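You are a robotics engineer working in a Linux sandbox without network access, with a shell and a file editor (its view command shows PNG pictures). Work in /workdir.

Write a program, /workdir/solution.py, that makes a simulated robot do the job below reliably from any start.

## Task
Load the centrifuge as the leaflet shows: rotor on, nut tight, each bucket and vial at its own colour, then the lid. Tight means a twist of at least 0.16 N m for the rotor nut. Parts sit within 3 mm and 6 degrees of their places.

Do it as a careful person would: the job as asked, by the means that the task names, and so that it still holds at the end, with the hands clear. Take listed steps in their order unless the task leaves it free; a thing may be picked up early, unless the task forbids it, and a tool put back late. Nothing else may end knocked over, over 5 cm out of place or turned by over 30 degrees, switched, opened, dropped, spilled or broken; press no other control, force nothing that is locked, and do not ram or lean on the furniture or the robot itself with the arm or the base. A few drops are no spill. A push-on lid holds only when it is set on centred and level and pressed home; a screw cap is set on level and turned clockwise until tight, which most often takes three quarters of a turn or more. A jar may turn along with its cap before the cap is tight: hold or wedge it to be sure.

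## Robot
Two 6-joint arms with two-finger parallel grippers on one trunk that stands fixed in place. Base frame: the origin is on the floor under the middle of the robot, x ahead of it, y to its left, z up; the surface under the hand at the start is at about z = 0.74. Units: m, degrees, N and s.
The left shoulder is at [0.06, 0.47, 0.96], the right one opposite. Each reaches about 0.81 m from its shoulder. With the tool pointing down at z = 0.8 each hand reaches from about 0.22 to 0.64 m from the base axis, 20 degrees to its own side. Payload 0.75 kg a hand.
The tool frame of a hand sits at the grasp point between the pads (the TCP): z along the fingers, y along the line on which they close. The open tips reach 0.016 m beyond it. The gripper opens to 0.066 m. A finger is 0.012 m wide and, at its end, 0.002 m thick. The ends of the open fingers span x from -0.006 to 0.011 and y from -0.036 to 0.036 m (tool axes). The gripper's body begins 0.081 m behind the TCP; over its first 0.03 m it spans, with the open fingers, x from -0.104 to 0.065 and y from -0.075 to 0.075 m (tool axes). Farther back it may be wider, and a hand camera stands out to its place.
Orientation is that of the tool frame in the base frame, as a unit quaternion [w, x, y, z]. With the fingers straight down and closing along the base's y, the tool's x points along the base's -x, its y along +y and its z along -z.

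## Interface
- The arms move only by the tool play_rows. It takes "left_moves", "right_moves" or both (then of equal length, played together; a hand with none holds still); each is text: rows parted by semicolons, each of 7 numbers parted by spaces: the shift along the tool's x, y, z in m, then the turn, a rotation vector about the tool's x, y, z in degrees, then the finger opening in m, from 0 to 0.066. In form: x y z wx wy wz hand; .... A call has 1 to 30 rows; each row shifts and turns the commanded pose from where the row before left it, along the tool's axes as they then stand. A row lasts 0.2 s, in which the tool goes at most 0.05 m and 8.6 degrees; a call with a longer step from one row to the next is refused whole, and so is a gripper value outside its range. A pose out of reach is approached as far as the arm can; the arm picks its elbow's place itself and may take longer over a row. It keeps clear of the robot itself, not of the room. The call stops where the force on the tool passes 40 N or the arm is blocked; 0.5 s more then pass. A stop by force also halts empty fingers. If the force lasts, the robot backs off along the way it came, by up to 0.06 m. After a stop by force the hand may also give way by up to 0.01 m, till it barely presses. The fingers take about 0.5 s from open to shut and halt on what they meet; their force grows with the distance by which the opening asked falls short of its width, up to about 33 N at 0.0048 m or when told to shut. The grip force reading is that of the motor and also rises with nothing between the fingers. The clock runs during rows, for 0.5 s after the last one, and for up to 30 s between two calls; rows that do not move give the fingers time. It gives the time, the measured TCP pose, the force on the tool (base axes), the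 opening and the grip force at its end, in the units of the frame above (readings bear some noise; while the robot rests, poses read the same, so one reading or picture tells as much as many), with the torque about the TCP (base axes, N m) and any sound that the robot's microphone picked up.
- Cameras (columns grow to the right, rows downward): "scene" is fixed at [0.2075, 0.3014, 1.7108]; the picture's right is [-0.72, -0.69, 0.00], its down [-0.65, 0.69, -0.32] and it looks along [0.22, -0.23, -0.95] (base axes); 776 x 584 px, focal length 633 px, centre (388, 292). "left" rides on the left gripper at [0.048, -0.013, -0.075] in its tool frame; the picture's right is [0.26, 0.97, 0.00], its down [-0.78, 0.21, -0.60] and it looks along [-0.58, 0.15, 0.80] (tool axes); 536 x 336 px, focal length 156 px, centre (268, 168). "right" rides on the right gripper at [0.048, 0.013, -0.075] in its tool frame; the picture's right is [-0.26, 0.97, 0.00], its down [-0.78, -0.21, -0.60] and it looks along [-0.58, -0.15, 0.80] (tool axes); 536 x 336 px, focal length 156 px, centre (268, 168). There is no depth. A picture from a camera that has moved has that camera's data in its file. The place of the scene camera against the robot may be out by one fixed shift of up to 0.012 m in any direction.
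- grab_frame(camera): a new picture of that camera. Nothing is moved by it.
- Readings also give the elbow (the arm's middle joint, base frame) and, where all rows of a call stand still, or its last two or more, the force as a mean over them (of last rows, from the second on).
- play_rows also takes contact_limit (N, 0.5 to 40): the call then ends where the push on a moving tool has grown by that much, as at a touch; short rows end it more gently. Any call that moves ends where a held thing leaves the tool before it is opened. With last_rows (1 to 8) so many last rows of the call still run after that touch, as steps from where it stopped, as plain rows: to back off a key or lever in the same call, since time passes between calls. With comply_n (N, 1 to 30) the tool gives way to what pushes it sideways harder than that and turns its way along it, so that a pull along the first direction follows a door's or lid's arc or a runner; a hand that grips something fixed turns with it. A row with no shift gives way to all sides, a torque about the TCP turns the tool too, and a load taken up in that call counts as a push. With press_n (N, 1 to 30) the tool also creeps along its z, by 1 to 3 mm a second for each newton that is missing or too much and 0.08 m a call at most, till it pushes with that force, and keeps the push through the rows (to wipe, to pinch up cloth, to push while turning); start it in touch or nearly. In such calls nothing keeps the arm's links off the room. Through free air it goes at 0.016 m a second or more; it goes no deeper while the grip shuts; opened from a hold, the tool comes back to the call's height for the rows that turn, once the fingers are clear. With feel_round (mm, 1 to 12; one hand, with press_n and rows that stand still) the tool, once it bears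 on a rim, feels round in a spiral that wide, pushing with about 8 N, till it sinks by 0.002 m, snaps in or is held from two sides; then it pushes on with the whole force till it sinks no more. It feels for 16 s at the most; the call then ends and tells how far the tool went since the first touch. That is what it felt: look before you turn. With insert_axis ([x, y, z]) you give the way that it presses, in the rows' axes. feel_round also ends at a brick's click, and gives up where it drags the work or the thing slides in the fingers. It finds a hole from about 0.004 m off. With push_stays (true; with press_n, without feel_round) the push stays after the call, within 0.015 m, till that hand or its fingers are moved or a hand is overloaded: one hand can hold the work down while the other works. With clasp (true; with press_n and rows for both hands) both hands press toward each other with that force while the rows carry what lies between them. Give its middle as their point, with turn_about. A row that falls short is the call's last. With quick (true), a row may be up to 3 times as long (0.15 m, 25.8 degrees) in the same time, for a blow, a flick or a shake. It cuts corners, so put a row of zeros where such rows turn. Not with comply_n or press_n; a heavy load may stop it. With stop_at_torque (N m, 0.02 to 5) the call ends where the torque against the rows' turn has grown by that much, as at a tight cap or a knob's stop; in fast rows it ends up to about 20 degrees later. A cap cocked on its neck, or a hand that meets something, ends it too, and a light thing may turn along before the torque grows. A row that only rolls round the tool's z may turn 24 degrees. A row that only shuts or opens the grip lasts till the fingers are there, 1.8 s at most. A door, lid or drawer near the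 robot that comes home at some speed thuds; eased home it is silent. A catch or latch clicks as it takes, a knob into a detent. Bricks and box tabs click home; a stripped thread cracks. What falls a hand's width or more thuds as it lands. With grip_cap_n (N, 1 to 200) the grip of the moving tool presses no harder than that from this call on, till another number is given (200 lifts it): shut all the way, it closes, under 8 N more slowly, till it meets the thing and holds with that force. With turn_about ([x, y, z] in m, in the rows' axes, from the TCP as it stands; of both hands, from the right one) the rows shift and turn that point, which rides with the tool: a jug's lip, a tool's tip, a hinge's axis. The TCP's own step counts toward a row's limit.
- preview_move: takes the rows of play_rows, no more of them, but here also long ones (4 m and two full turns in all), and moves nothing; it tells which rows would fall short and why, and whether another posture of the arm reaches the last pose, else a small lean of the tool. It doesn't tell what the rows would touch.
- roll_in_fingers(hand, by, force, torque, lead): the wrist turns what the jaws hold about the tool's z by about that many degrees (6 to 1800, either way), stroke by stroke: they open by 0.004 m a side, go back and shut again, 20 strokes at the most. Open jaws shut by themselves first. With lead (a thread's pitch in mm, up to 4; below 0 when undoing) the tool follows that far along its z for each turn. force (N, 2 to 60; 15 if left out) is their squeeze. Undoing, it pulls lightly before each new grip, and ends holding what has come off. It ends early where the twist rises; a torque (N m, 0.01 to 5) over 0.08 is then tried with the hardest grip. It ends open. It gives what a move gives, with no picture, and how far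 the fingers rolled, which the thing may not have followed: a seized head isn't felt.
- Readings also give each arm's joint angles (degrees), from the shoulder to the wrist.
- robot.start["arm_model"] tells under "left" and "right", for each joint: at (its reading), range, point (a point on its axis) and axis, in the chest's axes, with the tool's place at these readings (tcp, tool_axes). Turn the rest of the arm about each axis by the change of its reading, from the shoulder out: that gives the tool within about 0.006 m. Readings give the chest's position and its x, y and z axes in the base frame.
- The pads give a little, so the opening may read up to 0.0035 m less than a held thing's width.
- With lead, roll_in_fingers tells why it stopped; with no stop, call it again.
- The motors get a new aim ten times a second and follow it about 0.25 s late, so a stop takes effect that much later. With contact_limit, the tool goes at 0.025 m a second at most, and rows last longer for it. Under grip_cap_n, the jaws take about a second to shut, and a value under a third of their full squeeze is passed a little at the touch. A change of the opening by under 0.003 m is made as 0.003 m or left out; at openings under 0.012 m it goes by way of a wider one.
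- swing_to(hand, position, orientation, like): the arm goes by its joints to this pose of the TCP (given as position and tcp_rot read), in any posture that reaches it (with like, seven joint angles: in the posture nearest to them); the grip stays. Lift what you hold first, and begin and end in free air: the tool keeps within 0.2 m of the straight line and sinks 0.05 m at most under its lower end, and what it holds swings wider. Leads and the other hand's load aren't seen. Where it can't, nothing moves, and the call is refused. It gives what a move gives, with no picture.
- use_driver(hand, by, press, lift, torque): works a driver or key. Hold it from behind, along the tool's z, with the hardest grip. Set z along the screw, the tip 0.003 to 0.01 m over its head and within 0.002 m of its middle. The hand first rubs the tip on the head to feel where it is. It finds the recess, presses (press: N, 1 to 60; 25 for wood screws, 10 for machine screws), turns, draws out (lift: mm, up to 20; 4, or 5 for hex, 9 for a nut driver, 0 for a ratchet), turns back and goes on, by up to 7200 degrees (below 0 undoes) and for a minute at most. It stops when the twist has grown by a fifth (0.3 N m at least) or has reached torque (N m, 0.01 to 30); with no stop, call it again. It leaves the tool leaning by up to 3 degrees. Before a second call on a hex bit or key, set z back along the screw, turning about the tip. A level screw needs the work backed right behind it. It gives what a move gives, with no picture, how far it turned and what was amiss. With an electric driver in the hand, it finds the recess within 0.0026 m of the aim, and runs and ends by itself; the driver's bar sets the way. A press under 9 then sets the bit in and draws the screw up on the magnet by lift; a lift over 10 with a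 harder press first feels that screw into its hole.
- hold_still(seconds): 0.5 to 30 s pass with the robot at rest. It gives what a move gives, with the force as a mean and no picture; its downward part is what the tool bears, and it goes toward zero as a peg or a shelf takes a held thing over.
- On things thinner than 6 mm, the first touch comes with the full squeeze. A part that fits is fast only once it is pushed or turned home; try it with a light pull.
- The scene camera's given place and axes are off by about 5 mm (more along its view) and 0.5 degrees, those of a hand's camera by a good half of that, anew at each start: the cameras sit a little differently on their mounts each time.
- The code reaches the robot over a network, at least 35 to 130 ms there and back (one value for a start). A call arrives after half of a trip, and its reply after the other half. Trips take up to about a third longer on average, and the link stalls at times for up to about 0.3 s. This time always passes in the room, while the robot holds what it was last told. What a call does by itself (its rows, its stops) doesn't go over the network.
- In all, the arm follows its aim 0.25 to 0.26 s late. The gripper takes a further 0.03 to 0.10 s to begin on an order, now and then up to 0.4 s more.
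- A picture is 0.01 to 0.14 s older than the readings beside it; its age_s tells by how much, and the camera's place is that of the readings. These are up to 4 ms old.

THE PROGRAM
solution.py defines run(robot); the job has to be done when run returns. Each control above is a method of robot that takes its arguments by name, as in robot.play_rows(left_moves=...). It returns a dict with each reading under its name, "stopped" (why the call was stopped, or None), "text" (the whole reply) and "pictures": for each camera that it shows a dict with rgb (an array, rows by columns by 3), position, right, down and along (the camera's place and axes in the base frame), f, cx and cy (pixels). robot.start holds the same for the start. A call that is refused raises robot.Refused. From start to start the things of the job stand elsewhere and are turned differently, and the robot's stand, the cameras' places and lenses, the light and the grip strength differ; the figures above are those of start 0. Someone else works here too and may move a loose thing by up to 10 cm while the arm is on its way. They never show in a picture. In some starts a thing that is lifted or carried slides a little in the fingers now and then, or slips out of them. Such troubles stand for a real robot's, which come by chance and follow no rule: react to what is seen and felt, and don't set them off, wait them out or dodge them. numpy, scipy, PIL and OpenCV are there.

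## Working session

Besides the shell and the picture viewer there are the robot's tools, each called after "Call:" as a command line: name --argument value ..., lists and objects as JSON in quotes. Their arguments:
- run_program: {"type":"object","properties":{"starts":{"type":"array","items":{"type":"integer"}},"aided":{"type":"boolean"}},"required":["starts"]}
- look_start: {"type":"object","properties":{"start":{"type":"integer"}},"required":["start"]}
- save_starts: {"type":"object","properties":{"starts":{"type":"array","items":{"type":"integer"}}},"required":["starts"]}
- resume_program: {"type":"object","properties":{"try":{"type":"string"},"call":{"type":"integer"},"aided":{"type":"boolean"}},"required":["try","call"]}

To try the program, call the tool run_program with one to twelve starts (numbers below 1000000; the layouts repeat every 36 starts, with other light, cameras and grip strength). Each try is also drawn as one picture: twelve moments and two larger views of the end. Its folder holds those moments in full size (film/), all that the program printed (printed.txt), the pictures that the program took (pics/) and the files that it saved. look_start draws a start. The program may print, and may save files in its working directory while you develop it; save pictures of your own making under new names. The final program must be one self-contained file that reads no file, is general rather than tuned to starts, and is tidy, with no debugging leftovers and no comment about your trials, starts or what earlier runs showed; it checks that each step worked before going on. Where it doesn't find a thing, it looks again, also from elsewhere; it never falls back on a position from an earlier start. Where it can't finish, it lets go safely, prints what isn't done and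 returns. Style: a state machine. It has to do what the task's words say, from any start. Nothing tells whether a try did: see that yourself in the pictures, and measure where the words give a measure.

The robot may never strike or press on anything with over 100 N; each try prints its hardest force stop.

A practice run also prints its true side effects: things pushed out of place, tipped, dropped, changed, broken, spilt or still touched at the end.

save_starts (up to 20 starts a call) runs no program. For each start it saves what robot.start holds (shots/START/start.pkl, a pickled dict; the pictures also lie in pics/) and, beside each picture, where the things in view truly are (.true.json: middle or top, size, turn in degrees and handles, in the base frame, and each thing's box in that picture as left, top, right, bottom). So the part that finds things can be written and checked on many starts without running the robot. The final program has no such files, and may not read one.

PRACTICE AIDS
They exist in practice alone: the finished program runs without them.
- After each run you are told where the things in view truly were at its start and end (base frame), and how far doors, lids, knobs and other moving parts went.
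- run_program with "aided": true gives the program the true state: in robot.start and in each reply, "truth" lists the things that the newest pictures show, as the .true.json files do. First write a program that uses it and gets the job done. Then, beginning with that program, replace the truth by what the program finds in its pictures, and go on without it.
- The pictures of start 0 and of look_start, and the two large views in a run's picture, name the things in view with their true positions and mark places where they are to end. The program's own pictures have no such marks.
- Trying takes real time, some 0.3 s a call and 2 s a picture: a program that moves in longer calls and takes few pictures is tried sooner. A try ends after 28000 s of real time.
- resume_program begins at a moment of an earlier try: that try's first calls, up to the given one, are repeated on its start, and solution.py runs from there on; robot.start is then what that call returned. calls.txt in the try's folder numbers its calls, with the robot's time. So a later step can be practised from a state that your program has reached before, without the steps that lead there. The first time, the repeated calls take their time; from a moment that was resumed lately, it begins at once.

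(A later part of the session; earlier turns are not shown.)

Call:
run_program --starts '[756,757,758,759,760,761,762,763,764,765,766,767]'

```text
start 756: the program ran to its end; ended at 839 s after 512 calls; force stops 0; side effects: none; picture: runs/043_start756/film.png
truly, at the start (base frame, m): white centrifuge middle [0.484, 0.048, 0.814], turned -91.0 degrees; rotor middle [0.553, -0.174, 0.762], turned -74.0 degrees; red bucket middle [0.43, -0.111, 0.773], turned 89.0 degrees; red vial middle [0.402, 0.197, 0.78], turned 89.0 degrees; red bucket middle [0.368, -0.208, 0.773], turned 36.0 degrees; red vial middle [0.319, 0.174, 0.78], turned 133.0 degrees; blue bucket middle [0.429, -0.176, 0.773], turned 89.0 degrees; blue vial middle [0.273, 0.209, 0.748], turned 112.0 degrees; blue bucket middle [0.325, -0.066, 0.773], turned 125.0 degrees; blue vial middle [0.402, 0.249, 0.78], turned 89.0 degrees; centrifuge lid middle [0.58, 0.287, 0.778], turned -66.0 degrees; rotor nut middle [0.347, 0.304, 0.758], turned -148.0 degrees; green kit board middle [0.462, 0.049, 0.758], turned -91.0 degrees; sample label middle [0.536, -0.335, 0.815], turned -90.0 degrees; label feeder middle [0.571, -0.335, 0.777], turned -90.0 degrees; brown mailer left inner wall middle [0.415, -0.431, 0.741], turned to 0.0 degrees (shut 90.0, open 0.0)
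truly, at the end (base frame, m): white centrifuge middle [0.484, 0.049, 0.814], turned -91.0 degrees; rotor middle [0.496, 0.049, 0.854], turned -91.0 degrees; red bucket middle [0.495, 0.009, 0.839], turned 78.0 degrees; red vial middle [0.495, 0.01, 0.85], turned 67.0 degrees; red bucket middle [0.497, 0.089, 0.839], turned 45.0 degrees; red vial middle [0.497, 0.09, 0.85], turned 140.0 degrees; blue bucket middle [0.456, 0.049, 0.839], turned 134.0 degrees; blue vial middle [0.456, 0.048, 0.85], turned 56.0 degrees; blue bucket middle [0.535, 0.048, 0.839], turned 168.0 degrees; blue vial middle [0.535, 0.048, 0.85], turned 56.0 degrees; centrifuge lid middle [0.497, 0.048, 0.883], turned -126.0 degrees; rotor nut middle [0.496, 0.048, 0.874], turned -118.0 degrees; brown mailer left front ear middle [0.318, -0.505, 0.741], turned to -0.0 degrees (shut 90.0, open 0.0); brown mailer left wall top middle [0.415, -0.465, 0.741], turned to 0.0 degrees (shut 90.0, open 0.0); brown mailer left inner wall middle [0.415, -0.431, 0.741], turned to 0.0 degrees (shut 90.0, open 0.0); brown mailer left outer wall middle [0.415, -0.5, 0.741], turned to 0.0 degrees (shut 90.0, open 0.0)
truly, parts that move: brown mailer left inner wall turns from 90 (shut) to 0 (open) degrees: 0 at the start, 0 to 0 on the way, 0 at the end; brown mailer left front ear turns from 90 (shut) to 0 (open) degrees: -0 at the start, -0 to -0 on the way, -0 at the end; brown mailer left wall top turns from 90 (shut) to 0 (open) degrees: 0 at the start, 0 to 0 on the way, 0 at the end; brown mailer left outer wall turns from 90 (shut) to 0 (open) degrees: 0 at the start, 0 to 0 on the way, 0 at the end; brown mailer back wall turns from 90 (shut) to 0 (open) degrees: -0 at the start, -0 to -0 on the way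, -0 at the end

start 757: the program ran to its end; ended at 808 s after 493 calls; force stops 0; side effects: none; picture: runs/043_start757/film.png
truly, at the start (base frame, m): white centrifuge middle [0.53, 0.054, 0.814], turned -92.0 degrees; rotor middle [0.575, -0.129, 0.762], turned 98.0 degrees; red bucket middle [0.473, -0.104, 0.773], turned 88.0 degrees; red vial middle [0.45, 0.205, 0.78], turned 88.0 degrees; red bucket middle [0.369, -0.183, 0.773], turned -165.0 degrees; red vial middle [0.363, 0.216, 0.78], turned -68.0 degrees; blue bucket middle [0.471, -0.169, 0.773], turned 88.0 degrees; blue vial middle [0.379, 0.251, 0.78], turned -28.0 degrees; blue bucket middle [0.372, -0.068, 0.773], turned 2.0 degrees; blue vial middle [0.452, 0.257, 0.78], turned 88.0 degrees; centrifuge lid middle [0.578, 0.291, 0.778], turned -98.0 degrees; rotor nut middle [0.423, 0.368, 0.753], turned 160.0 degrees; green kit board middle [0.508, 0.055, 0.758], turned -92.0 degrees
truly, at the end (base frame, m): white centrifuge middle [0.53, 0.054, 0.814], turned -92.0 degrees; rotor middle [0.543, 0.054, 0.854], turned 88.0 degrees; red bucket middle [0.541, 0.014, 0.839], turned 74.0 degrees; red vial middle [0.541, 0.015, 0.85], turned 107.0 degrees; red bucket middle [0.545, 0.094, 0.839], turned -159.0 degrees; red vial middle [0.546, 0.094, 0.85], turned -49.0 degrees; blue bucket middle [0.503, 0.056, 0.839], turned 174.0 degrees; blue vial middle [0.503, 0.056, 0.85], turned -38.0 degrees; blue bucket middle [0.584, 0.051, 0.839], turned 52.0 degrees; blue vial middle [0.584, 0.051, 0.85], turned 57.0 degrees; centrifuge lid middle [0.544, 0.053, 0.883], turned -119.0 degrees; rotor nut middle [0.543, 0.053, 0.874], turned 80.0 degrees; brown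 mailer left front ear middle [0.368, -0.505, 0.741], turned to -0.0 degrees (shut 90.0, open 0.0); brown mailer left wall top middle [0.465, -0.465, 0.741], turned to 0.0 degrees (shut 90.0, open 0.0); brown mailer left outer wall middle [0.465, -0.5, 0.741], turned to 0.0 degrees (shut 90.0, open 0.0); brown mailer left inner wall middle [0.465, -0.431, 0.741], turned to 0.0 degrees (shut 90.0, open 0.0)
truly, parts that move: brown mailer left front ear turns from 90 (shut) to 0 (open) degrees: -0 at the start, -0 to -0 on the way, -0 at the end; brown mailer left inner wall turns from 90 (shut) to 0 (open) degrees: 0 at the start, 0 to 0 on the way, 0 at the end; brown mailer left outer wall turns from 90 (shut) to 0 (open) degrees: 0 at the start, 0 to 0 on the way, 0 at the end; brown mailer front wall turns from 90 (shut) to 0 (open) degrees: 0 at the start, 0 to 0 on the way, 0 at the end; brown mailer left wall top turns from 90 (shut) to 0 (open) degrees: 0 at the start, 0 to 0 on the way, 0 at the end; brown mailer left back ear turns from 90 (shut) to 0 (open) degrees: 0 at the start, 0 to 0 on the way, 0 at the end

start 758: the program ran to its end; ended at 951 s after 633 calls; force stops 0; side effects: none; picture: runs/043_start758/film.png
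truly, at the start (base frame, m): white centrifuge middle [0.518, 0.0, 0.814], turned -90.0 degrees; rotor middle [0.61, -0.207, 0.762], turned -3.0 degrees; red bucket middle [0.465, -0.16, 0.773], turned 90.0 degrees; red vial middle [0.433, 0.148, 0.78], turned 90.0 degrees; red bucket middle [0.345, -0.244, 0.773], turned -128.0 degrees; red vial middle [0.324, 0.173, 0.77], turned -168.0 degrees; blue bucket middle [0.444, -0.292, 0.773], turned 162.0 degrees; blue vial middle [0.399, 0.241, 0.78], turned 49.0 degrees; blue bucket middle [0.351, -0.172, 0.773], turned 15.0 degrees; blue vial middle [0.433, 0.2, 0.78], turned 90.0 degrees; centrifuge lid middle [0.589, 0.257, 0.778], turned 87.0 degrees; rotor nut middle [0.429, 0.31, 0.75], turned -38.0 degrees; green kit board middle [0.495, 0.0, 0.758], turned -90.0 degrees; green lead middle [0.639, 0.395, 0.743]
truly, at the end (base frame, m): white centrifuge middle [0.517, 0.0, 0.814], turned -90.0 degrees; rotor middle [0.53, 0.0, 0.854], turned 89.0 degrees; red bucket middle [0.53, -0.04, 0.839], turned 94.0 degrees; red vial middle [0.532, 0.041, 0.85], turned 87.0 degrees; red bucket middle [0.532, 0.04, 0.839], turned -102.0 degrees; red vial middle [0.53, -0.04, 0.85], turned 164.0 degrees; blue bucket middle [0.571, -0.001, 0.839], turned -101.0 degrees; blue vial middle [0.491, 0.0, 0.85], turned 50.0 degrees; blue bucket middle [0.491, 0.0, 0.839], turned 43.0 degrees; blue vial middle [0.571, -0.001, 0.85], turned -180.0 degrees; centrifuge lid middle [0.532, 0.0, 0.883], turned 11.0 degrees; rotor nut middle [0.53, 0.0, 0.874], turned -149.0 degrees; brown mailer left front ear middle [0.368, -0.555, 0.741], turned to -0.0 degrees (shut 90.0, open 0.0); brown mailer left inner wall middle [0.465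, -0.481, 0.741], turned to 0.0 degrees (shut 90.0, open 0.0); brown mailer left wall top middle [0.465, -0.515, 0.741], turned to 0.0 degrees (shut 90.0, open 0.0); brown mailer left outer wall middle [0.465, -0.55, 0.741], turned to 0.0 degrees (shut 90.0, open 0.0)
truly, parts that move: brown mailer left front ear turns from 90 (shut) to 0 (open) degrees: -0 at the start, -0 to -0 on the way, -0 at the end; brown mailer left inner wall turns from 90 (shut) to 0 (open) degrees: 0 at the start, 0 to 0 on the way, 0 at the end; brown mailer left outer wall turns from 90 (shut) to 0 (open) degrees: 0 at the start, 0 to 0 on the way, 0 at the end; brown mailer left wall top turns from 90 (shut) to 0 (open) degrees: 0 at the start, 0 to 0 on the way, 0 at the end; brown mailer front wall turns from 90 (shut) to 0 (open) degrees: 0 at the start, 0 to 0 on the way, 0 at the end

start 759: the program ran to its end; ended at 946 s after 558 calls; force stops 0; side effects: none; picture: runs/043_start759/film.png
truly, at the start (base frame, m): white centrifuge middle [0.482, 0.075, 0.814], turned -86.0 degrees; rotor middle [0.588, -0.122, 0.762], turned 155.0 degrees; red bucket middle [0.441, -0.089, 0.773], turned 94.0 degrees; red vial middle [0.388, 0.217, 0.78], turned 94.0 degrees; red bucket middle [0.306, -0.221, 0.763], turned 44.0 degrees; red vial middle [0.259, 0.198, 0.748], turned -91.0 degrees; blue bucket middle [0.445, -0.153, 0.773], turned 94.0 degrees; blue vial middle [0.325, 0.309, 0.78], turned 43.0 degrees; blue bucket middle [0.379, -0.093, 0.773], turned 94.0 degrees; blue vial middle [0.384, 0.268, 0.78], turned 94.0 degrees; centrifuge lid middle [0.529, 0.294, 0.778], turned 90.0 degrees; rotor nut middle [0.367, 0.329, 0.758], turned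 94.0 degrees; green kit board middle [0.46, 0.073, 0.758], turned -86.0 degrees; sample label middle [0.536, -0.335, 0.815], turned -90.0 degrees; green lead middle [0.589, 0.445, 0.743]; label feeder middle [0.571, -0.335, 0.777], turned -90.0 degrees
truly, at the end (base frame, m): white centrifuge middle [0.482, 0.075, 0.814], turned -86.0 degrees; rotor middle [0.495, 0.075, 0.854], turned -88.0 degrees; red bucket middle [0.495, 0.035, 0.839], turned 85.0 degrees; red vial middle [0.496, 0.035, 0.85], turned 83.0 degrees; red bucket middle [0.493, 0.115, 0.839], turned 54.0 degrees; red vial middle [0.493, 0.115, 0.85], turned 122.0 degrees; blue bucket middle [0.454, 0.074, 0.839], turned 86.0 degrees; blue vial middle [0.454, 0.074, 0.85], turned 34.0 degrees; blue bucket middle [0.535, 0.077, 0.839], turned 147.0 degrees; blue vial middle [0.536, 0.078, 0.85], turned 94.0 degrees; centrifuge lid middle [0.496, 0.075, 0.883], turned 59.0 degrees; rotor nut middle [0.495, 0.075, 0.874], turned 33.0 degrees; brown mailer left front ear middle [0.318, -0.505, 0.741], turned to -0.0 degrees (shut 90.0, open 0.0); brown mailer left wall top middle [0.415, -0.465, 0.741], turned to 0.0 degrees (shut 90.0, open 0.0); brown mailer left inner wall middle [0.415, -0.431, 0.741], turned to 0.0 degrees (shut 90.0, open 0.0); brown mailer left outer wall middle [0.415, -0.5, 0.741], turned to 0.0 degrees (shut 90.0, open 0.0)
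truly, parts that move: brown mailer left front ear turns from 90 (shut) to 0 (open) degrees: -0 at the start, -0 to -0 on the way, -0 at the end; brown mailer left wall top turns from 90 (shut) to 0 (open) degrees: 0 at the start, 0 to 0 on the way, 0 at the end; brown mailer left inner wall turns from 90 (shut) to 0 (open) degrees: 0 at the start, 0 to 0 on the way, 0 at the end; brown mailer left outer wall turns from 90 (shut) to 0 (open) degrees: 0 at the start, 0 to 0 on the way, 0 at the end; brown mailer back wall turns from 90 (shut) to 0 (open) degrees: -0 at the start, -0 to -0 on the way, -0 at the end

start 760: the program ran to its end; ended at 993 s after 634 calls; force stops 0; side effects: none; picture: runs/043_start760/film.png
truly, at the start (base frame, m): white centrifuge middle [0.554, 0.01, 0.814], turned -85.0 degrees; rotor middle [0.636, -0.184, 0.762], turned -50.0 degrees; red bucket middle [0.515, -0.154, 0.773], turned 95.0 degrees; red vial middle [0.457, 0.15, 0.78], turned 95.0 degrees; red bucket middle [0.431, -0.237, 0.773], turned -112.0 degrees; red vial middle [0.348, 0.169, 0.77], turned 147.0 degrees; blue bucket middle [0.52, -0.219, 0.773], turned 95.0 degrees; blue vial middle [0.367, 0.216, 0.78], turned -70.0 degrees; blue bucket middle [0.351, -0.133, 0.753], turned 175.0 degrees; blue vial middle [0.453, 0.202, 0.78], turned 95.0 degrees; centrifuge lid middle [0.581, 0.224, 0.778], turned 95.0 degrees; rotor nut middle [0.375, 0.305, 0.752], turned 159.0 degrees; green kit board middle [0.531, 0.008, 0.758], turned -85.0 degrees
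truly, at the end (base frame, m): white centrifuge middle [0.554, 0.01, 0.814], turned -85.0 degrees; rotor middle [0.566, 0.01, 0.854], turned -84.0 degrees; red bucket middle [0.57, -0.03, 0.839], turned 96.0 degrees; red vial middle [0.563, 0.051, 0.85], turned 114.0 degrees; red bucket middle [0.563, 0.051, 0.839], turned -77.0 degrees; red vial middle [0.57, -0.03, 0.85], turned 126.0 degrees; blue bucket middle [0.605, 0.015, 0.839], turned -177.0 degrees; blue vial middle [0.526, 0.007, 0.85], turned -140.0 degrees; blue bucket middle [0.525, 0.007, 0.839], turned -8.0 degrees; blue vial middle [0.605, 0.015, 0.85], turned -13.0 degrees; centrifuge lid middle [0.568, 0.01, 0.883], turned 95.0 degrees; rotor nut middle [0.566, 0.011, 0.874], turned 12.0 degrees; brown mailer left front ear middle [0.368, -0.555, 0.741], turned to -0.0 degrees (shut 90.0, open 0.0); brown mailer left inner wall middle [0.465, -0.481, 0.741], turned to 0.0 degrees (shut 90.0, open 0.0); brown mailer left wall top middle [0.465, -0.515, 0.741], turned to 0.0 degrees (shut 90.0, open 0.0); brown mailer left outer wall middle [0.465, -0.55, 0.741], turned to 0.0 degrees (shut 90.0, open 0.0)
truly, parts that move: brown mailer left front ear turns from 90 (shut) to 0 (open) degrees: -0 at the start, -0 to -0 on the way, -0 at the end; brown mailer left inner wall turns from 90 (shut) to 0 (open) degrees: 0 at the start, 0 to 0 on the way, 0 at the end; brown mailer left wall top turns from 90 (shut) to 0 (open) degrees: 0 at the start, 0 to 0 on the way, 0 at the end; brown mailer left outer wall turns from 90 (shut) to 0 (open) degrees: 0 at the start, 0 to 0 on the way, 0 at the end; brown mailer front wall turns from 90 (shut) to 0 (open) degrees: 0 at the start, 0 to 0 on the way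, 0 at the end

start 761: the program ran to its end; ended at 951 s after 593 calls; force stops 0; side effects: none; picture: runs/043_start761/film.png
truly, at the start (base frame, m): white centrifuge middle [0.533, 0.0, 0.814], turned -90.0 degrees; rotor middle [0.6, -0.199, 0.762], turned -55.0 degrees; red bucket middle [0.481, -0.16, 0.773], turned 90.0 degrees; red vial middle [0.447, 0.148, 0.78], turned 90.0 degrees; red bucket middle [0.426, -0.255, 0.773], turned 112.0 degrees; red vial middle [0.351, 0.132, 0.78], turned -40.0 degrees; blue bucket middle [0.482, -0.225, 0.773], turned 90.0 degrees; blue vial middle [0.355, 0.252, 0.78], turned 26.0 degrees; blue bucket middle [0.34, -0.175, 0.763], turned 111.0 degrees; blue vial middle [0.447, 0.2, 0.78], turned 90.0 degrees; centrifuge lid middle [0.645, 0.243, 0.776], turned -166.0 degrees; rotor nut middle [0.412, 0.267, 0.758], turned -155.0 degrees; green kit board middle [0.51, 0.0, 0.758], turned -90.0 degrees; sample label middle [0.586, -0.385, 0.815], turned -90.0 degrees
truly, at the end (base frame, m): white centrifuge middle [0.534, 0.005, 0.814], turned -88.0 degrees; rotor middle [0.546, 0.006, 0.854], turned -91.0 degrees; red bucket middle [0.546, -0.033, 0.839], turned 79.0 degrees; red vial middle [0.546, -0.033, 0.85], turned -10.0 degrees; red bucket middle [0.547, 0.047, 0.839], turned 144.0 degrees; red vial middle [0.548, 0.047, 0.85], turned -29.0 degrees; blue bucket middle [0.506, 0.007, 0.839], turned 88.0 degrees; blue vial middle [0.506, 0.007, 0.85], turned -14.0 degrees; blue bucket middle [0.587, 0.006, 0.839], turned 157.0 degrees; blue vial middle [0.586, 0.007, 0.85], turned -5.0 degrees; centrifuge lid middle [0.548, 0.006, 0.883], turned 163.0 degrees; rotor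 nut middle [0.546, 0.006, 0.874], turned -72.0 degrees; brown mailer left front ear middle [0.368, -0.555, 0.741], turned to -0.0 degrees (shut 90.0, open 0.0); brown mailer left inner wall middle [0.465, -0.481, 0.741], turned to 0.0 degrees (shut 90.0, open 0.0); brown mailer left wall top middle [0.465, -0.515, 0.741], turned to 0.0 degrees (shut 90.0, open 0.0); brown mailer left outer wall middle [0.465, -0.55, 0.741], turned to 0.0 degrees (shut 90.0, open 0.0)
truly, parts that move: brown mailer left front ear turns from 90 (shut) to 0 (open) degrees: -0 at the start, -0 to -0 on the way, -0 at the end; brown mailer left inner wall turns from 90 (shut) to 0 (open) degrees: 0 at the start, 0 to 0 on the way, 0 at the end; brown mailer left wall top turns from 90 (shut) to 0 (open) degrees: 0 at the start, 0 to 0 on the way, 0 at the end; brown mailer left outer wall turns from 90 (shut) to 0 (open) degrees: 0 at the start, 0 to 0 on the way, 0 at the end; brown mailer front wall turns from 90 (shut) to 0 (open) degrees: 0 at the start, 0 to 0 on the way, 0 at the end

start 762: the program ran to its end; ended at 818 s after 512 calls; force stops 0; side effects: none; picture: runs/043_start762/film.png
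truly, at the start (base frame, m): white centrifuge middle [0.536, 0.069, 0.814], turned -89.0 degrees; rotor middle [0.664, -0.154, 0.762], turned -54.0 degrees; red bucket middle [0.486, -0.092, 0.773], turned 91.0 degrees; red vial middle [0.45, 0.216, 0.78], turned 91.0 degrees; red bucket middle [0.391, -0.18, 0.773], turned -127.0 degrees; red vial middle [0.371, 0.239, 0.78], turned -90.0 degrees; blue bucket middle [0.453, -0.193, 0.773], turned -36.0 degrees; blue vial middle [0.361, 0.284, 0.78], turned 120.0 degrees; blue bucket middle [0.389, -0.075, 0.773], turned -30.0 degrees; blue vial middle [0.444, 0.313, 0.78], turned 8.0 degrees; centrifuge lid middle [0.579, 0.28, 0.778], turned 91.0 degrees; rotor nut middle [0.386, 0.36, 0.758], turned -49.0 degrees; green kit board middle [0.514, 0.068, 0.758], turned -89.0 degrees
truly, at the end (base frame, m): white centrifuge middle [0.536, 0.069, 0.814], turned -89.0 degrees; rotor middle [0.549, 0.069, 0.854], turned -89.0 degrees; red bucket middle [0.55, 0.029, 0.839], turned 123.0 degrees; red vial middle [0.55, 0.028, 0.85], turned 100.0 degrees; red bucket middle [0.548, 0.108, 0.839], turned -96.0 degrees; red vial middle [0.548, 0.109, 0.85], turned -91.0 degrees; blue bucket middle [0.509, 0.069, 0.839], turned -102.0 degrees; blue vial middle [0.509, 0.069, 0.85], turned 111.0 degrees; blue bucket middle [0.588, 0.07, 0.839], turned 15.0 degrees; blue vial middle [0.588, 0.07, 0.85], turned -42.0 degrees; centrifuge lid middle [0.549, 0.068, 0.883], turned 71.0 degrees; rotor nut middle [0.549, 0.069, 0.874], turned -129.0 degrees; brown mailer left front ear middle [0.368, -0.505, 0.741], turned to -0.0 degrees (shut 90.0, open 0.0); brown mailer left wall top middle [0.465, -0.465, 0.741], turned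 to 0.0 degrees (shut 90.0, open 0.0); brown mailer left inner wall middle [0.465, -0.431, 0.741], turned to 0.0 degrees (shut 90.0, open 0.0); brown mailer left outer wall middle [0.465, -0.5, 0.741], turned to 0.0 degrees (shut 90.0, open 0.0)
truly, parts that move: brown mailer left front ear turns from 90 (shut) to 0 (open) degrees: -0 at the start, -0 to -0 on the way, -0 at the end; brown mailer left wall top turns from 90 (shut) to 0 (open) degrees: 0 at the start, 0 to 0 on the way, 0 at the end; brown mailer left inner wall turns from 90 (shut) to 0 (open) degrees: 0 at the start, 0 to 0 on the way, 0 at the end; brown mailer left outer wall turns from 90 (shut) to 0 (open) degrees: 0 at the start, 0 to 0 on the way, 0 at the end; brown mailer front wall turns from 90 (shut) to 0 (open) degrees: 0 at the start, 0 to 0 on the way, 0 at the end; brown mailer right front ear turns from 90 (shut) to 0 (open) degrees: -0 at the start, -0 to -0 on the way, -0 at the end

start 763: the program ran to its end; ended at 781 s after 475 calls; force stops 0; side effects: none; picture: runs/043_start763/film.png
truly, at the start (base frame, m): white centrifuge middle [0.467, 0.05, 0.814], turned -90.0 degrees; rotor middle [0.564, -0.171, 0.762], turned -138.0 degrees; red bucket middle [0.415, -0.11, 0.773], turned 90.0 degrees; red vial middle [0.383, 0.198, 0.78], turned 90.0 degrees; red bucket middle [0.29, -0.233, 0.773], turned 130.0 degrees; red vial middle [0.273, 0.203, 0.77], turned 4.0 degrees; blue bucket middle [0.365, -0.205, 0.773], turned 149.0 degrees; blue vial middle [0.309, 0.244, 0.78], turned -160.0 degrees; blue bucket middle [0.326, -0.064, 0.773], turned -100.0 degrees; blue vial middle [0.39, 0.299, 0.78], turned 106.0 degrees; centrifuge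 lid middle [0.545, 0.288, 0.778], turned -60.0 degrees; rotor nut middle [0.304, 0.365, 0.748], turned 115.0 degrees; green kit board middle [0.445, 0.05, 0.758], turned -90.0 degrees; sample label middle [0.536, -0.335, 0.815], turned -90.0 degrees; green lead middle [0.589, 0.445, 0.743]; label feeder middle [0.571, -0.335, 0.777], turned -90.0 degrees
truly, at the end (base frame, m): white centrifuge middle [0.468, 0.05, 0.814], turned -90.0 degrees; rotor middle [0.48, 0.05, 0.854], turned -88.0 degrees; red bucket middle [0.481, 0.01, 0.839], turned 92.0 degrees; red vial middle [0.481, 0.009, 0.85], turned 71.0 degrees; red bucket middle [0.479, 0.091, 0.839], turned 134.0 degrees; red vial middle [0.48, 0.09, 0.85], turned 15.0 degrees; blue bucket middle [0.441, 0.049, 0.839], turned 125.0 degrees; blue vial middle [0.441, 0.05, 0.85], turned -170.0 degrees; blue bucket middle [0.52, 0.052, 0.839], turned -89.0 degrees; blue vial middle [0.521, 0.051, 0.85], turned 67.0 degrees; centrifuge lid middle [0.482, 0.05, 0.883], turned -80.0 degrees; rotor nut middle [0.48, 0.05, 0.874], turned 56.0 degrees; brown mailer left front ear middle [0.318, -0.505, 0.741], turned to -0.0 degrees (shut 90.0, open 0.0); brown mailer left wall top middle [0.415, -0.465, 0.741], turned to 0.0 degrees (shut 90.0, open 0.0); brown mailer left inner wall middle [0.415, -0.431, 0.741], turned to 0.0 degrees (shut 90.0, open 0.0); brown mailer left outer wall middle [0.415, -0.5, 0.741], turned to 0.0 degrees (shut 90.0, open 0.0)
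truly, parts that move: brown mailer left front ear turns from 90 (shut) to 0 (open) degrees: -0 at the start, -0 to -0 on the way, -0 at the end; brown mailer left wall top turns from 90 (shut) to 0 (open) degrees: 0 at the start, 0 to 0 on the way, 0 at the end; brown mailer left inner wall turns from 90 (shut) to 0 (open) degrees: 0 at the start, 0 to 0 on the way, 0 at the end; brown mailer left outer wall turns from 90 (shut) to 0 (open) degrees: 0 at the start, 0 to 0 on the way, 0 at the end; brown mailer front wall turns from 90 (shut) to 0 (open) degrees: 0 at the start, 0 to 0 on the way, 0 at the end

start 764: the program ran to its end; ended at 771 s after 467 calls; force stops 0; side effects: none; picture: runs/043_start764/film.png
truly, at the start (base frame, m): white centrifuge middle [0.46, -0.04, 0.814], turned -92.0 degrees; rotor middle [0.552, -0.269, 0.762], turned -106.0 degrees; red bucket middle [0.403, -0.199, 0.773], turned 88.0 degrees; red vial middle [0.363, 0.087, 0.78], turned 157.0 degrees; red bucket middle [0.319, -0.378, 0.753], turned -11.0 degrees; red vial middle [0.271, 0.135, 0.77], turned 60.0 degrees; blue bucket middle [0.398, -0.296, 0.773], turned 63.0 degrees; blue vial middle [0.331, 0.163, 0.78], turned 88.0 degrees; blue bucket middle [0.302, -0.203, 0.773], turned 84.0 degrees; blue vial middle [0.368, 0.191, 0.78], turned 113.0 degrees; centrifuge lid middle [0.545, 0.186, 0.778], turned 63.0 degrees; rotor nut middle [0.389, 0.248, 0.758], turned -16.0 degrees; green kit board middle [0.437, -0.04, 0.758], turned -92.0 degrees; sample label middle [0.536, -0.435, 0.815], turned -90.0 degrees
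truly, at the end (base frame, m): white centrifuge middle [0.46, -0.04, 0.814], turned -92.0 degrees; rotor middle [0.472, -0.041, 0.854], turned -91.0 degrees; red bucket middle [0.473, -0.001, 0.839], turned 98.0 degrees; red vial middle [0.473, -0.001, 0.85], turned 156.0 degrees; red bucket middle [0.473, -0.081, 0.839], turned 57.0 degrees; red vial middle [0.473, -0.081, 0.85], turned 40.0 degrees; blue bucket middle [0.511, -0.042, 0.839], turned 26.0 degrees; blue vial middle [0.511, -0.041, 0.85], turned 49.0 degrees; blue bucket middle [0.433, -0.04, 0.839], turned 73.0 degrees; blue vial middle [0.433, -0.04, 0.85], turned 123.0 degrees; centrifuge lid middle [0.473, -0.042, 0.883], turned 43.0 degrees; rotor nut middle [0.472, -0.041, 0.874], turned 54.0 degrees; sample label middle [0.536, -0.435, 0.815], turned -90.0 degrees; brown mailer left inner wall middle [0.415, -0.531, 0.741], turned to 0.0 degrees (shut 90.0, open 0.0); brown mailer left front ear middle [0.318, -0.605, 0.741], turned to -0.0 degrees (shut 90.0, open 0.0); brown mailer left wall top middle [0.415, -0.565, 0.741], turned to 0.0 degrees (shut 90.0, open 0.0)
truly, parts that move: brown mailer left inner wall turns from 90 (shut) to 0 (open) degrees: 0 at the start, 0 to 0 on the way, 0 at the end; brown mailer left front ear turns from 90 (shut) to 0 (open) degrees: -0 at the start, -0 to -0 on the way, -0 at the end; brown mailer left wall top turns from 90 (shut) to 0 (open) degrees: 0 at the start, 0 to 0 on the way, 0 at the end; brown mailer left outer wall turns from 90 (shut) to 0 (open) degrees: 0 at the start, 0 to 0 on the way, 0 at the end; brown mailer front wall turns from 90 (shut) to 0 (open) degrees: 0 at the start, 0 to 0 on the way, 0 at the end

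start 765: the program ran to its end; ended at 896 s after 599 calls; force stops 0; side effects: none; picture: runs/043_start765/film.png
truly, at the start (base frame, m): white centrifuge middle [0.554, 0.025, 0.814], turned -96.0 degrees; rotor middle [0.616, -0.2, 0.762], turned 103.0 degrees; red bucket middle [0.484, -0.128, 0.773], turned 84.0 degrees; red vial middle [0.486, 0.181, 0.78], turned 84.0 degrees; red bucket middle [0.329, -0.219, 0.763], turned 81.0 degrees; red vial middle [0.373, 0.177, 0.77], turned 34.0 degrees; blue bucket middle [0.485, -0.263, 0.773], turned -98.0 degrees; blue vial middle [0.443, 0.239, 0.78], turned 84.0 degrees; blue bucket middle [0.383, -0.137, 0.773], turned -112.0 degrees; blue vial middle [0.492, 0.233, 0.78], turned 84.0 degrees; centrifuge lid middle [0.623, 0.23, 0.778], turned 84.0 degrees; rotor nut middle [0.416, 0.303, 0.758], turned -3.0 degrees; green kit board middle [0.532, 0.027, 0.758], turned -96.0 degrees; sample label middle [0.586, -0.385, 0.815], turned -90.0 degrees; green lead middle [0.639, 0.395, 0.743]
truly, at the end (base frame, m): white centrifuge middle [0.554, 0.025, 0.814], turned -97.0 degrees; rotor middle [0.566, 0.023, 0.854], turned 81.0 degrees; red bucket middle [0.56, -0.017, 0.839], turned 75.0 degrees; red vial middle [0.574, 0.063, 0.85], turned 64.0 degrees; red bucket middle [0.573, 0.063, 0.839], turned 92.0 degrees; red vial middle [0.56, -0.017, 0.85], turned 13.0 degrees; blue bucket middle [0.527, 0.029, 0.839], turned 1.0 degrees; blue vial middle [0.527, 0.029, 0.85], turned 63.0 degrees; blue bucket middle [0.606, 0.016, 0.839], turned -87.0 degrees; blue vial middle [0.606, 0.016, 0.85], turned -19.0 degrees; centrifuge lid middle [0.568, 0.023, 0.883], turned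 83.0 degrees; rotor nut middle [0.566, 0.023, 0.874], turned 87.0 degrees; brown mailer left front ear middle [0.368, -0.555, 0.741], turned to -0.0 degrees (shut 90.0, open 0.0); brown mailer left inner wall middle [0.465, -0.481, 0.741], turned to 0.0 degrees (shut 90.0, open 0.0); brown mailer left wall top middle [0.465, -0.515, 0.741], turned to 0.0 degrees (shut 90.0, open 0.0); brown mailer left outer wall middle [0.465, -0.55, 0.741], turned to 0.0 degrees (shut 90.0, open 0.0)
truly, parts that move: brown mailer left front ear turns from 90 (shut) to 0 (open) degrees: -0 at the start, -0 to -0 on the way, -0 at the end; brown mailer left inner wall turns from 90 (shut) to 0 (open) degrees: 0 at the start, 0 to 0 on the way, 0 at the end; brown mailer left wall top turns from 90 (shut) to 0 (open) degrees: 0 at the start, 0 to 0 on the way, 0 at the end; brown mailer left outer wall turns from 90 (shut) to 0 (open) degrees: 0 at the start, 0 to 0 on the way, 0 at the end; brown mailer front wall turns from 90 (shut) to 0 (open) degrees: 0 at the start, 0 to 0 on the way, 0 at the end

start 766: the program ran to its end; ended at 1000 s after 624 calls; force stops 0; side effects: none; picture: runs/043_start766/film.png
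truly, at the start (base frame, m): white centrifuge middle [0.522, -0.005, 0.814], turned -89.0 degrees; rotor middle [0.599, -0.228, 0.762], turned -105.0 degrees; red bucket middle [0.472, -0.166, 0.773], turned 91.0 degrees; red vial middle [0.432, 0.118, 0.78], turned 111.0 degrees; red bucket middle [0.394, -0.288, 0.773], turned -57.0 degrees; red vial middle [0.385, 0.14, 0.78], turned 91.0 degrees; blue bucket middle [0.447, -0.283, 0.773], turned 21.0 degrees; blue vial middle [0.326, 0.203, 0.77], turned 71.0 degrees; blue bucket middle [0.38, -0.193, 0.773], turned 147.0 degrees; blue vial middle [0.442, 0.237, 0.78], turned 110.0 degrees; centrifuge lid middle [0.569, 0.244, 0.778], turned 170.0 degrees; rotor nut middle [0.321, 0.285, 0.748], turned 174.0 degrees; green kit board middle [0.5, -0.006, 0.758], turned -89.0 degrees; green lead middle [0.639, 0.395, 0.743]
truly, at the end (base frame, m): white centrifuge middle [0.522, -0.006, 0.814], turned -89.0 degrees; rotor middle [0.535, -0.006, 0.854], turned -88.0 degrees; red bucket middle [0.536, -0.046, 0.839], turned 103.0 degrees; red vial middle [0.533, 0.036, 0.85], turned 110.0 degrees; red bucket middle [0.533, 0.035, 0.839], turned -14.0 degrees; red vial middle [0.537, -0.046, 0.85], turned 71.0 degrees; blue bucket middle [0.575, -0.005, 0.839], turned 121.0 degrees; blue vial middle [0.495, -0.006, 0.85], turned 30.0 degrees; blue bucket middle [0.494, -0.006, 0.839], turned 170.0 degrees; blue vial middle [0.575, -0.005, 0.85], turned 20.0 degrees; centrifuge lid middle [0.536, -0.006, 0.883], turned 139.0 degrees; rotor nut middle [0.535, -0.005, 0.874], turned -155.0 degrees; brown mailer left front ear middle [0.368, -0.555, 0.741], turned to -0.0 degrees (shut 90.0, open 0.0); brown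 mailer left inner wall middle [0.465, -0.481, 0.741], turned to 0.0 degrees (shut 90.0, open 0.0); brown mailer left wall top middle [0.465, -0.515, 0.741], turned to 0.0 degrees (shut 90.0, open 0.0); brown mailer left outer wall middle [0.465, -0.55, 0.741], turned to 0.0 degrees (shut 90.0, open 0.0)
truly, parts that move: brown mailer left front ear turns from 90 (shut) to 0 (open) degrees: -0 at the start, -0 to -0 on the way, -0 at the end; brown mailer left inner wall turns from 90 (shut) to 0 (open) degrees: 0 at the start, 0 to 0 on the way, 0 at the end; brown mailer left wall top turns from 90 (shut) to 0 (open) degrees: 0 at the start, 0 to 0 on the way, 0 at the end; brown mailer left outer wall turns from 90 (shut) to 0 (open) degrees: 0 at the start, 0 to 0 on the way, 0 at the end

start 767: the program ran to its end; ended at 776 s after 453 calls; force stops 0; side effects: none; picture: runs/043_start767/film.png
truly, at the start (base frame, m): white centrifuge middle [0.477, 0.106, 0.814], turned -96.0 degrees; rotor middle [0.566, -0.099, 0.762], turned -158.0 degrees; red bucket middle [0.408, -0.047, 0.773], turned 84.0 degrees; red vial middle [0.408, 0.262, 0.78], turned 84.0 degrees; red bucket middle [0.323, -0.167, 0.773], turned -8.0 degrees; red vial middle [0.318, 0.287, 0.78], turned -111.0 degrees; blue bucket middle [0.379, -0.168, 0.773], turned -8.0 degrees; blue vial middle [0.288, 0.349, 0.748], turned 80.0 degrees; blue bucket middle [0.284, -0.026, 0.773], turned -95.0 degrees; blue vial middle [0.414, 0.314, 0.78], turned 84.0 degrees; centrifuge lid middle [0.544, 0.311, 0.778], turned 84.0 degrees; rotor nut middle [0.349, 0.367, 0.758], turned -156.0 degrees; green kit board middle [0.454, 0.109, 0.758], turned -96.0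 degrees; sample label middle [0.536, -0.285, 0.815], turned -90.0 degrees; label feeder middle [0.571, -0.285, 0.777], turned -90.0 degrees; green lead middle [0.589, 0.495, 0.743]
truly, at the end (base frame, m): white centrifuge middle [0.477, 0.106, 0.814], turned -96.0 degrees; rotor middle [0.489, 0.105, 0.854], turned -95.0 degrees; red bucket middle [0.486, 0.065, 0.839], turned 24.0 degrees; red vial middle [0.486, 0.065, 0.85], turned 64.0 degrees; red bucket middle [0.493, 0.146, 0.839], turned 10.0 degrees; red vial middle [0.492, 0.146, 0.85], turned -112.0 degrees; blue bucket middle [0.45, 0.109, 0.839], turned 94.0 degrees; blue vial middle [0.45, 0.109, 0.85], turned -19.0 degrees; blue bucket middle [0.53, 0.102, 0.839], turned -64.0 degrees; blue vial middle [0.529, 0.102, 0.85], turned 74.0 degrees; centrifuge lid middle [0.49, 0.105, 0.883], turned 64.0 degrees; rotor nut middle [0.489, 0.105, 0.874], turned -166.0 degrees; brown mailer left front ear middle [0.318, -0.455, 0.741], turned to -0.0 degrees (shut 90.0, open 0.0); brown mailer left outer wall middle [0.415, -0.45, 0.741], turned to 0.0 degrees (shut 90.0, open 0.0); brown mailer left wall top middle [0.415, -0.415, 0.741], turned to 0.0 degrees (shut 90.0, open 0.0); brown mailer left inner wall middle [0.415, -0.381, 0.741], turned to 0.0 degrees (shut 90.0, open 0.0)
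truly, parts that move: brown mailer left front ear turns from 90 (shut) to 0 (open) degrees: -0 at the start, -0 to -0 on the way, -0 at the end; brown mailer left outer wall turns from 90 (shut) to 0 (open) degrees: 0 at the start, 0 to 0 on the way, 0 at the end; brown mailer left wall top turns from 90 (shut) to 0 (open) degrees: 0 at the start, 0 to 0 on the way, 0 at the end; brown mailer front wall turns from 90 (shut) to 0 (open) degrees: 0 at the start, 0 to 0 on the way, 0 at the end; brown mailer left inner wall turns from 90 (shut) to 0 (open) degrees: 0 at the start, 0 to 0 on the way, 0 at the end; brown mailer back wall turns from 90 (shut) to 0 (open) degrees: -0 at the start, -0 to -0 on the way, -0 at the end; brown mailer right front ear turns from 90 (shut) to 0 (open) degrees: -0 at the start, -0 to -0 on the way, -0 at the end; brown mailer right outer wall turns from 90 (shut) to 0 (open) degrees: 0 at the start, 0 to 0 on the way, 0 at the end
```

```bash
cd /workdir && for d in runs/043_start7*; do echo "== $d swings $(grep -c swing_to $d/calls.txt) rolls $(grep -c roll_in $d/calls.txt)"; cat $d/printed.txt | head -20; done; ls runs/043_start756
```

```text
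== runs/043_start756 swings 4 rolls 0
== runs/043_start757 swings 4 rolls 0
== runs/043_start758 swings 4 rolls 0
== runs/043_start759 swings 6 rolls 0
== runs/043_start760 swings 4 rolls 0
== runs/043_start761 swings 4 rolls 0
== runs/043_start762 swings 4 rolls 0
== runs/043_start763 swings 4 rolls 0
== runs/043_start764 swings 4 rolls 0
== runs/043_start765 swings 4 rolls 0
== runs/043_start766 swings 4 rolls 0
== runs/043_start767 swings 6 rolls 0
calls.txt
film
film.png
pics
printed.txt
solution.py
```

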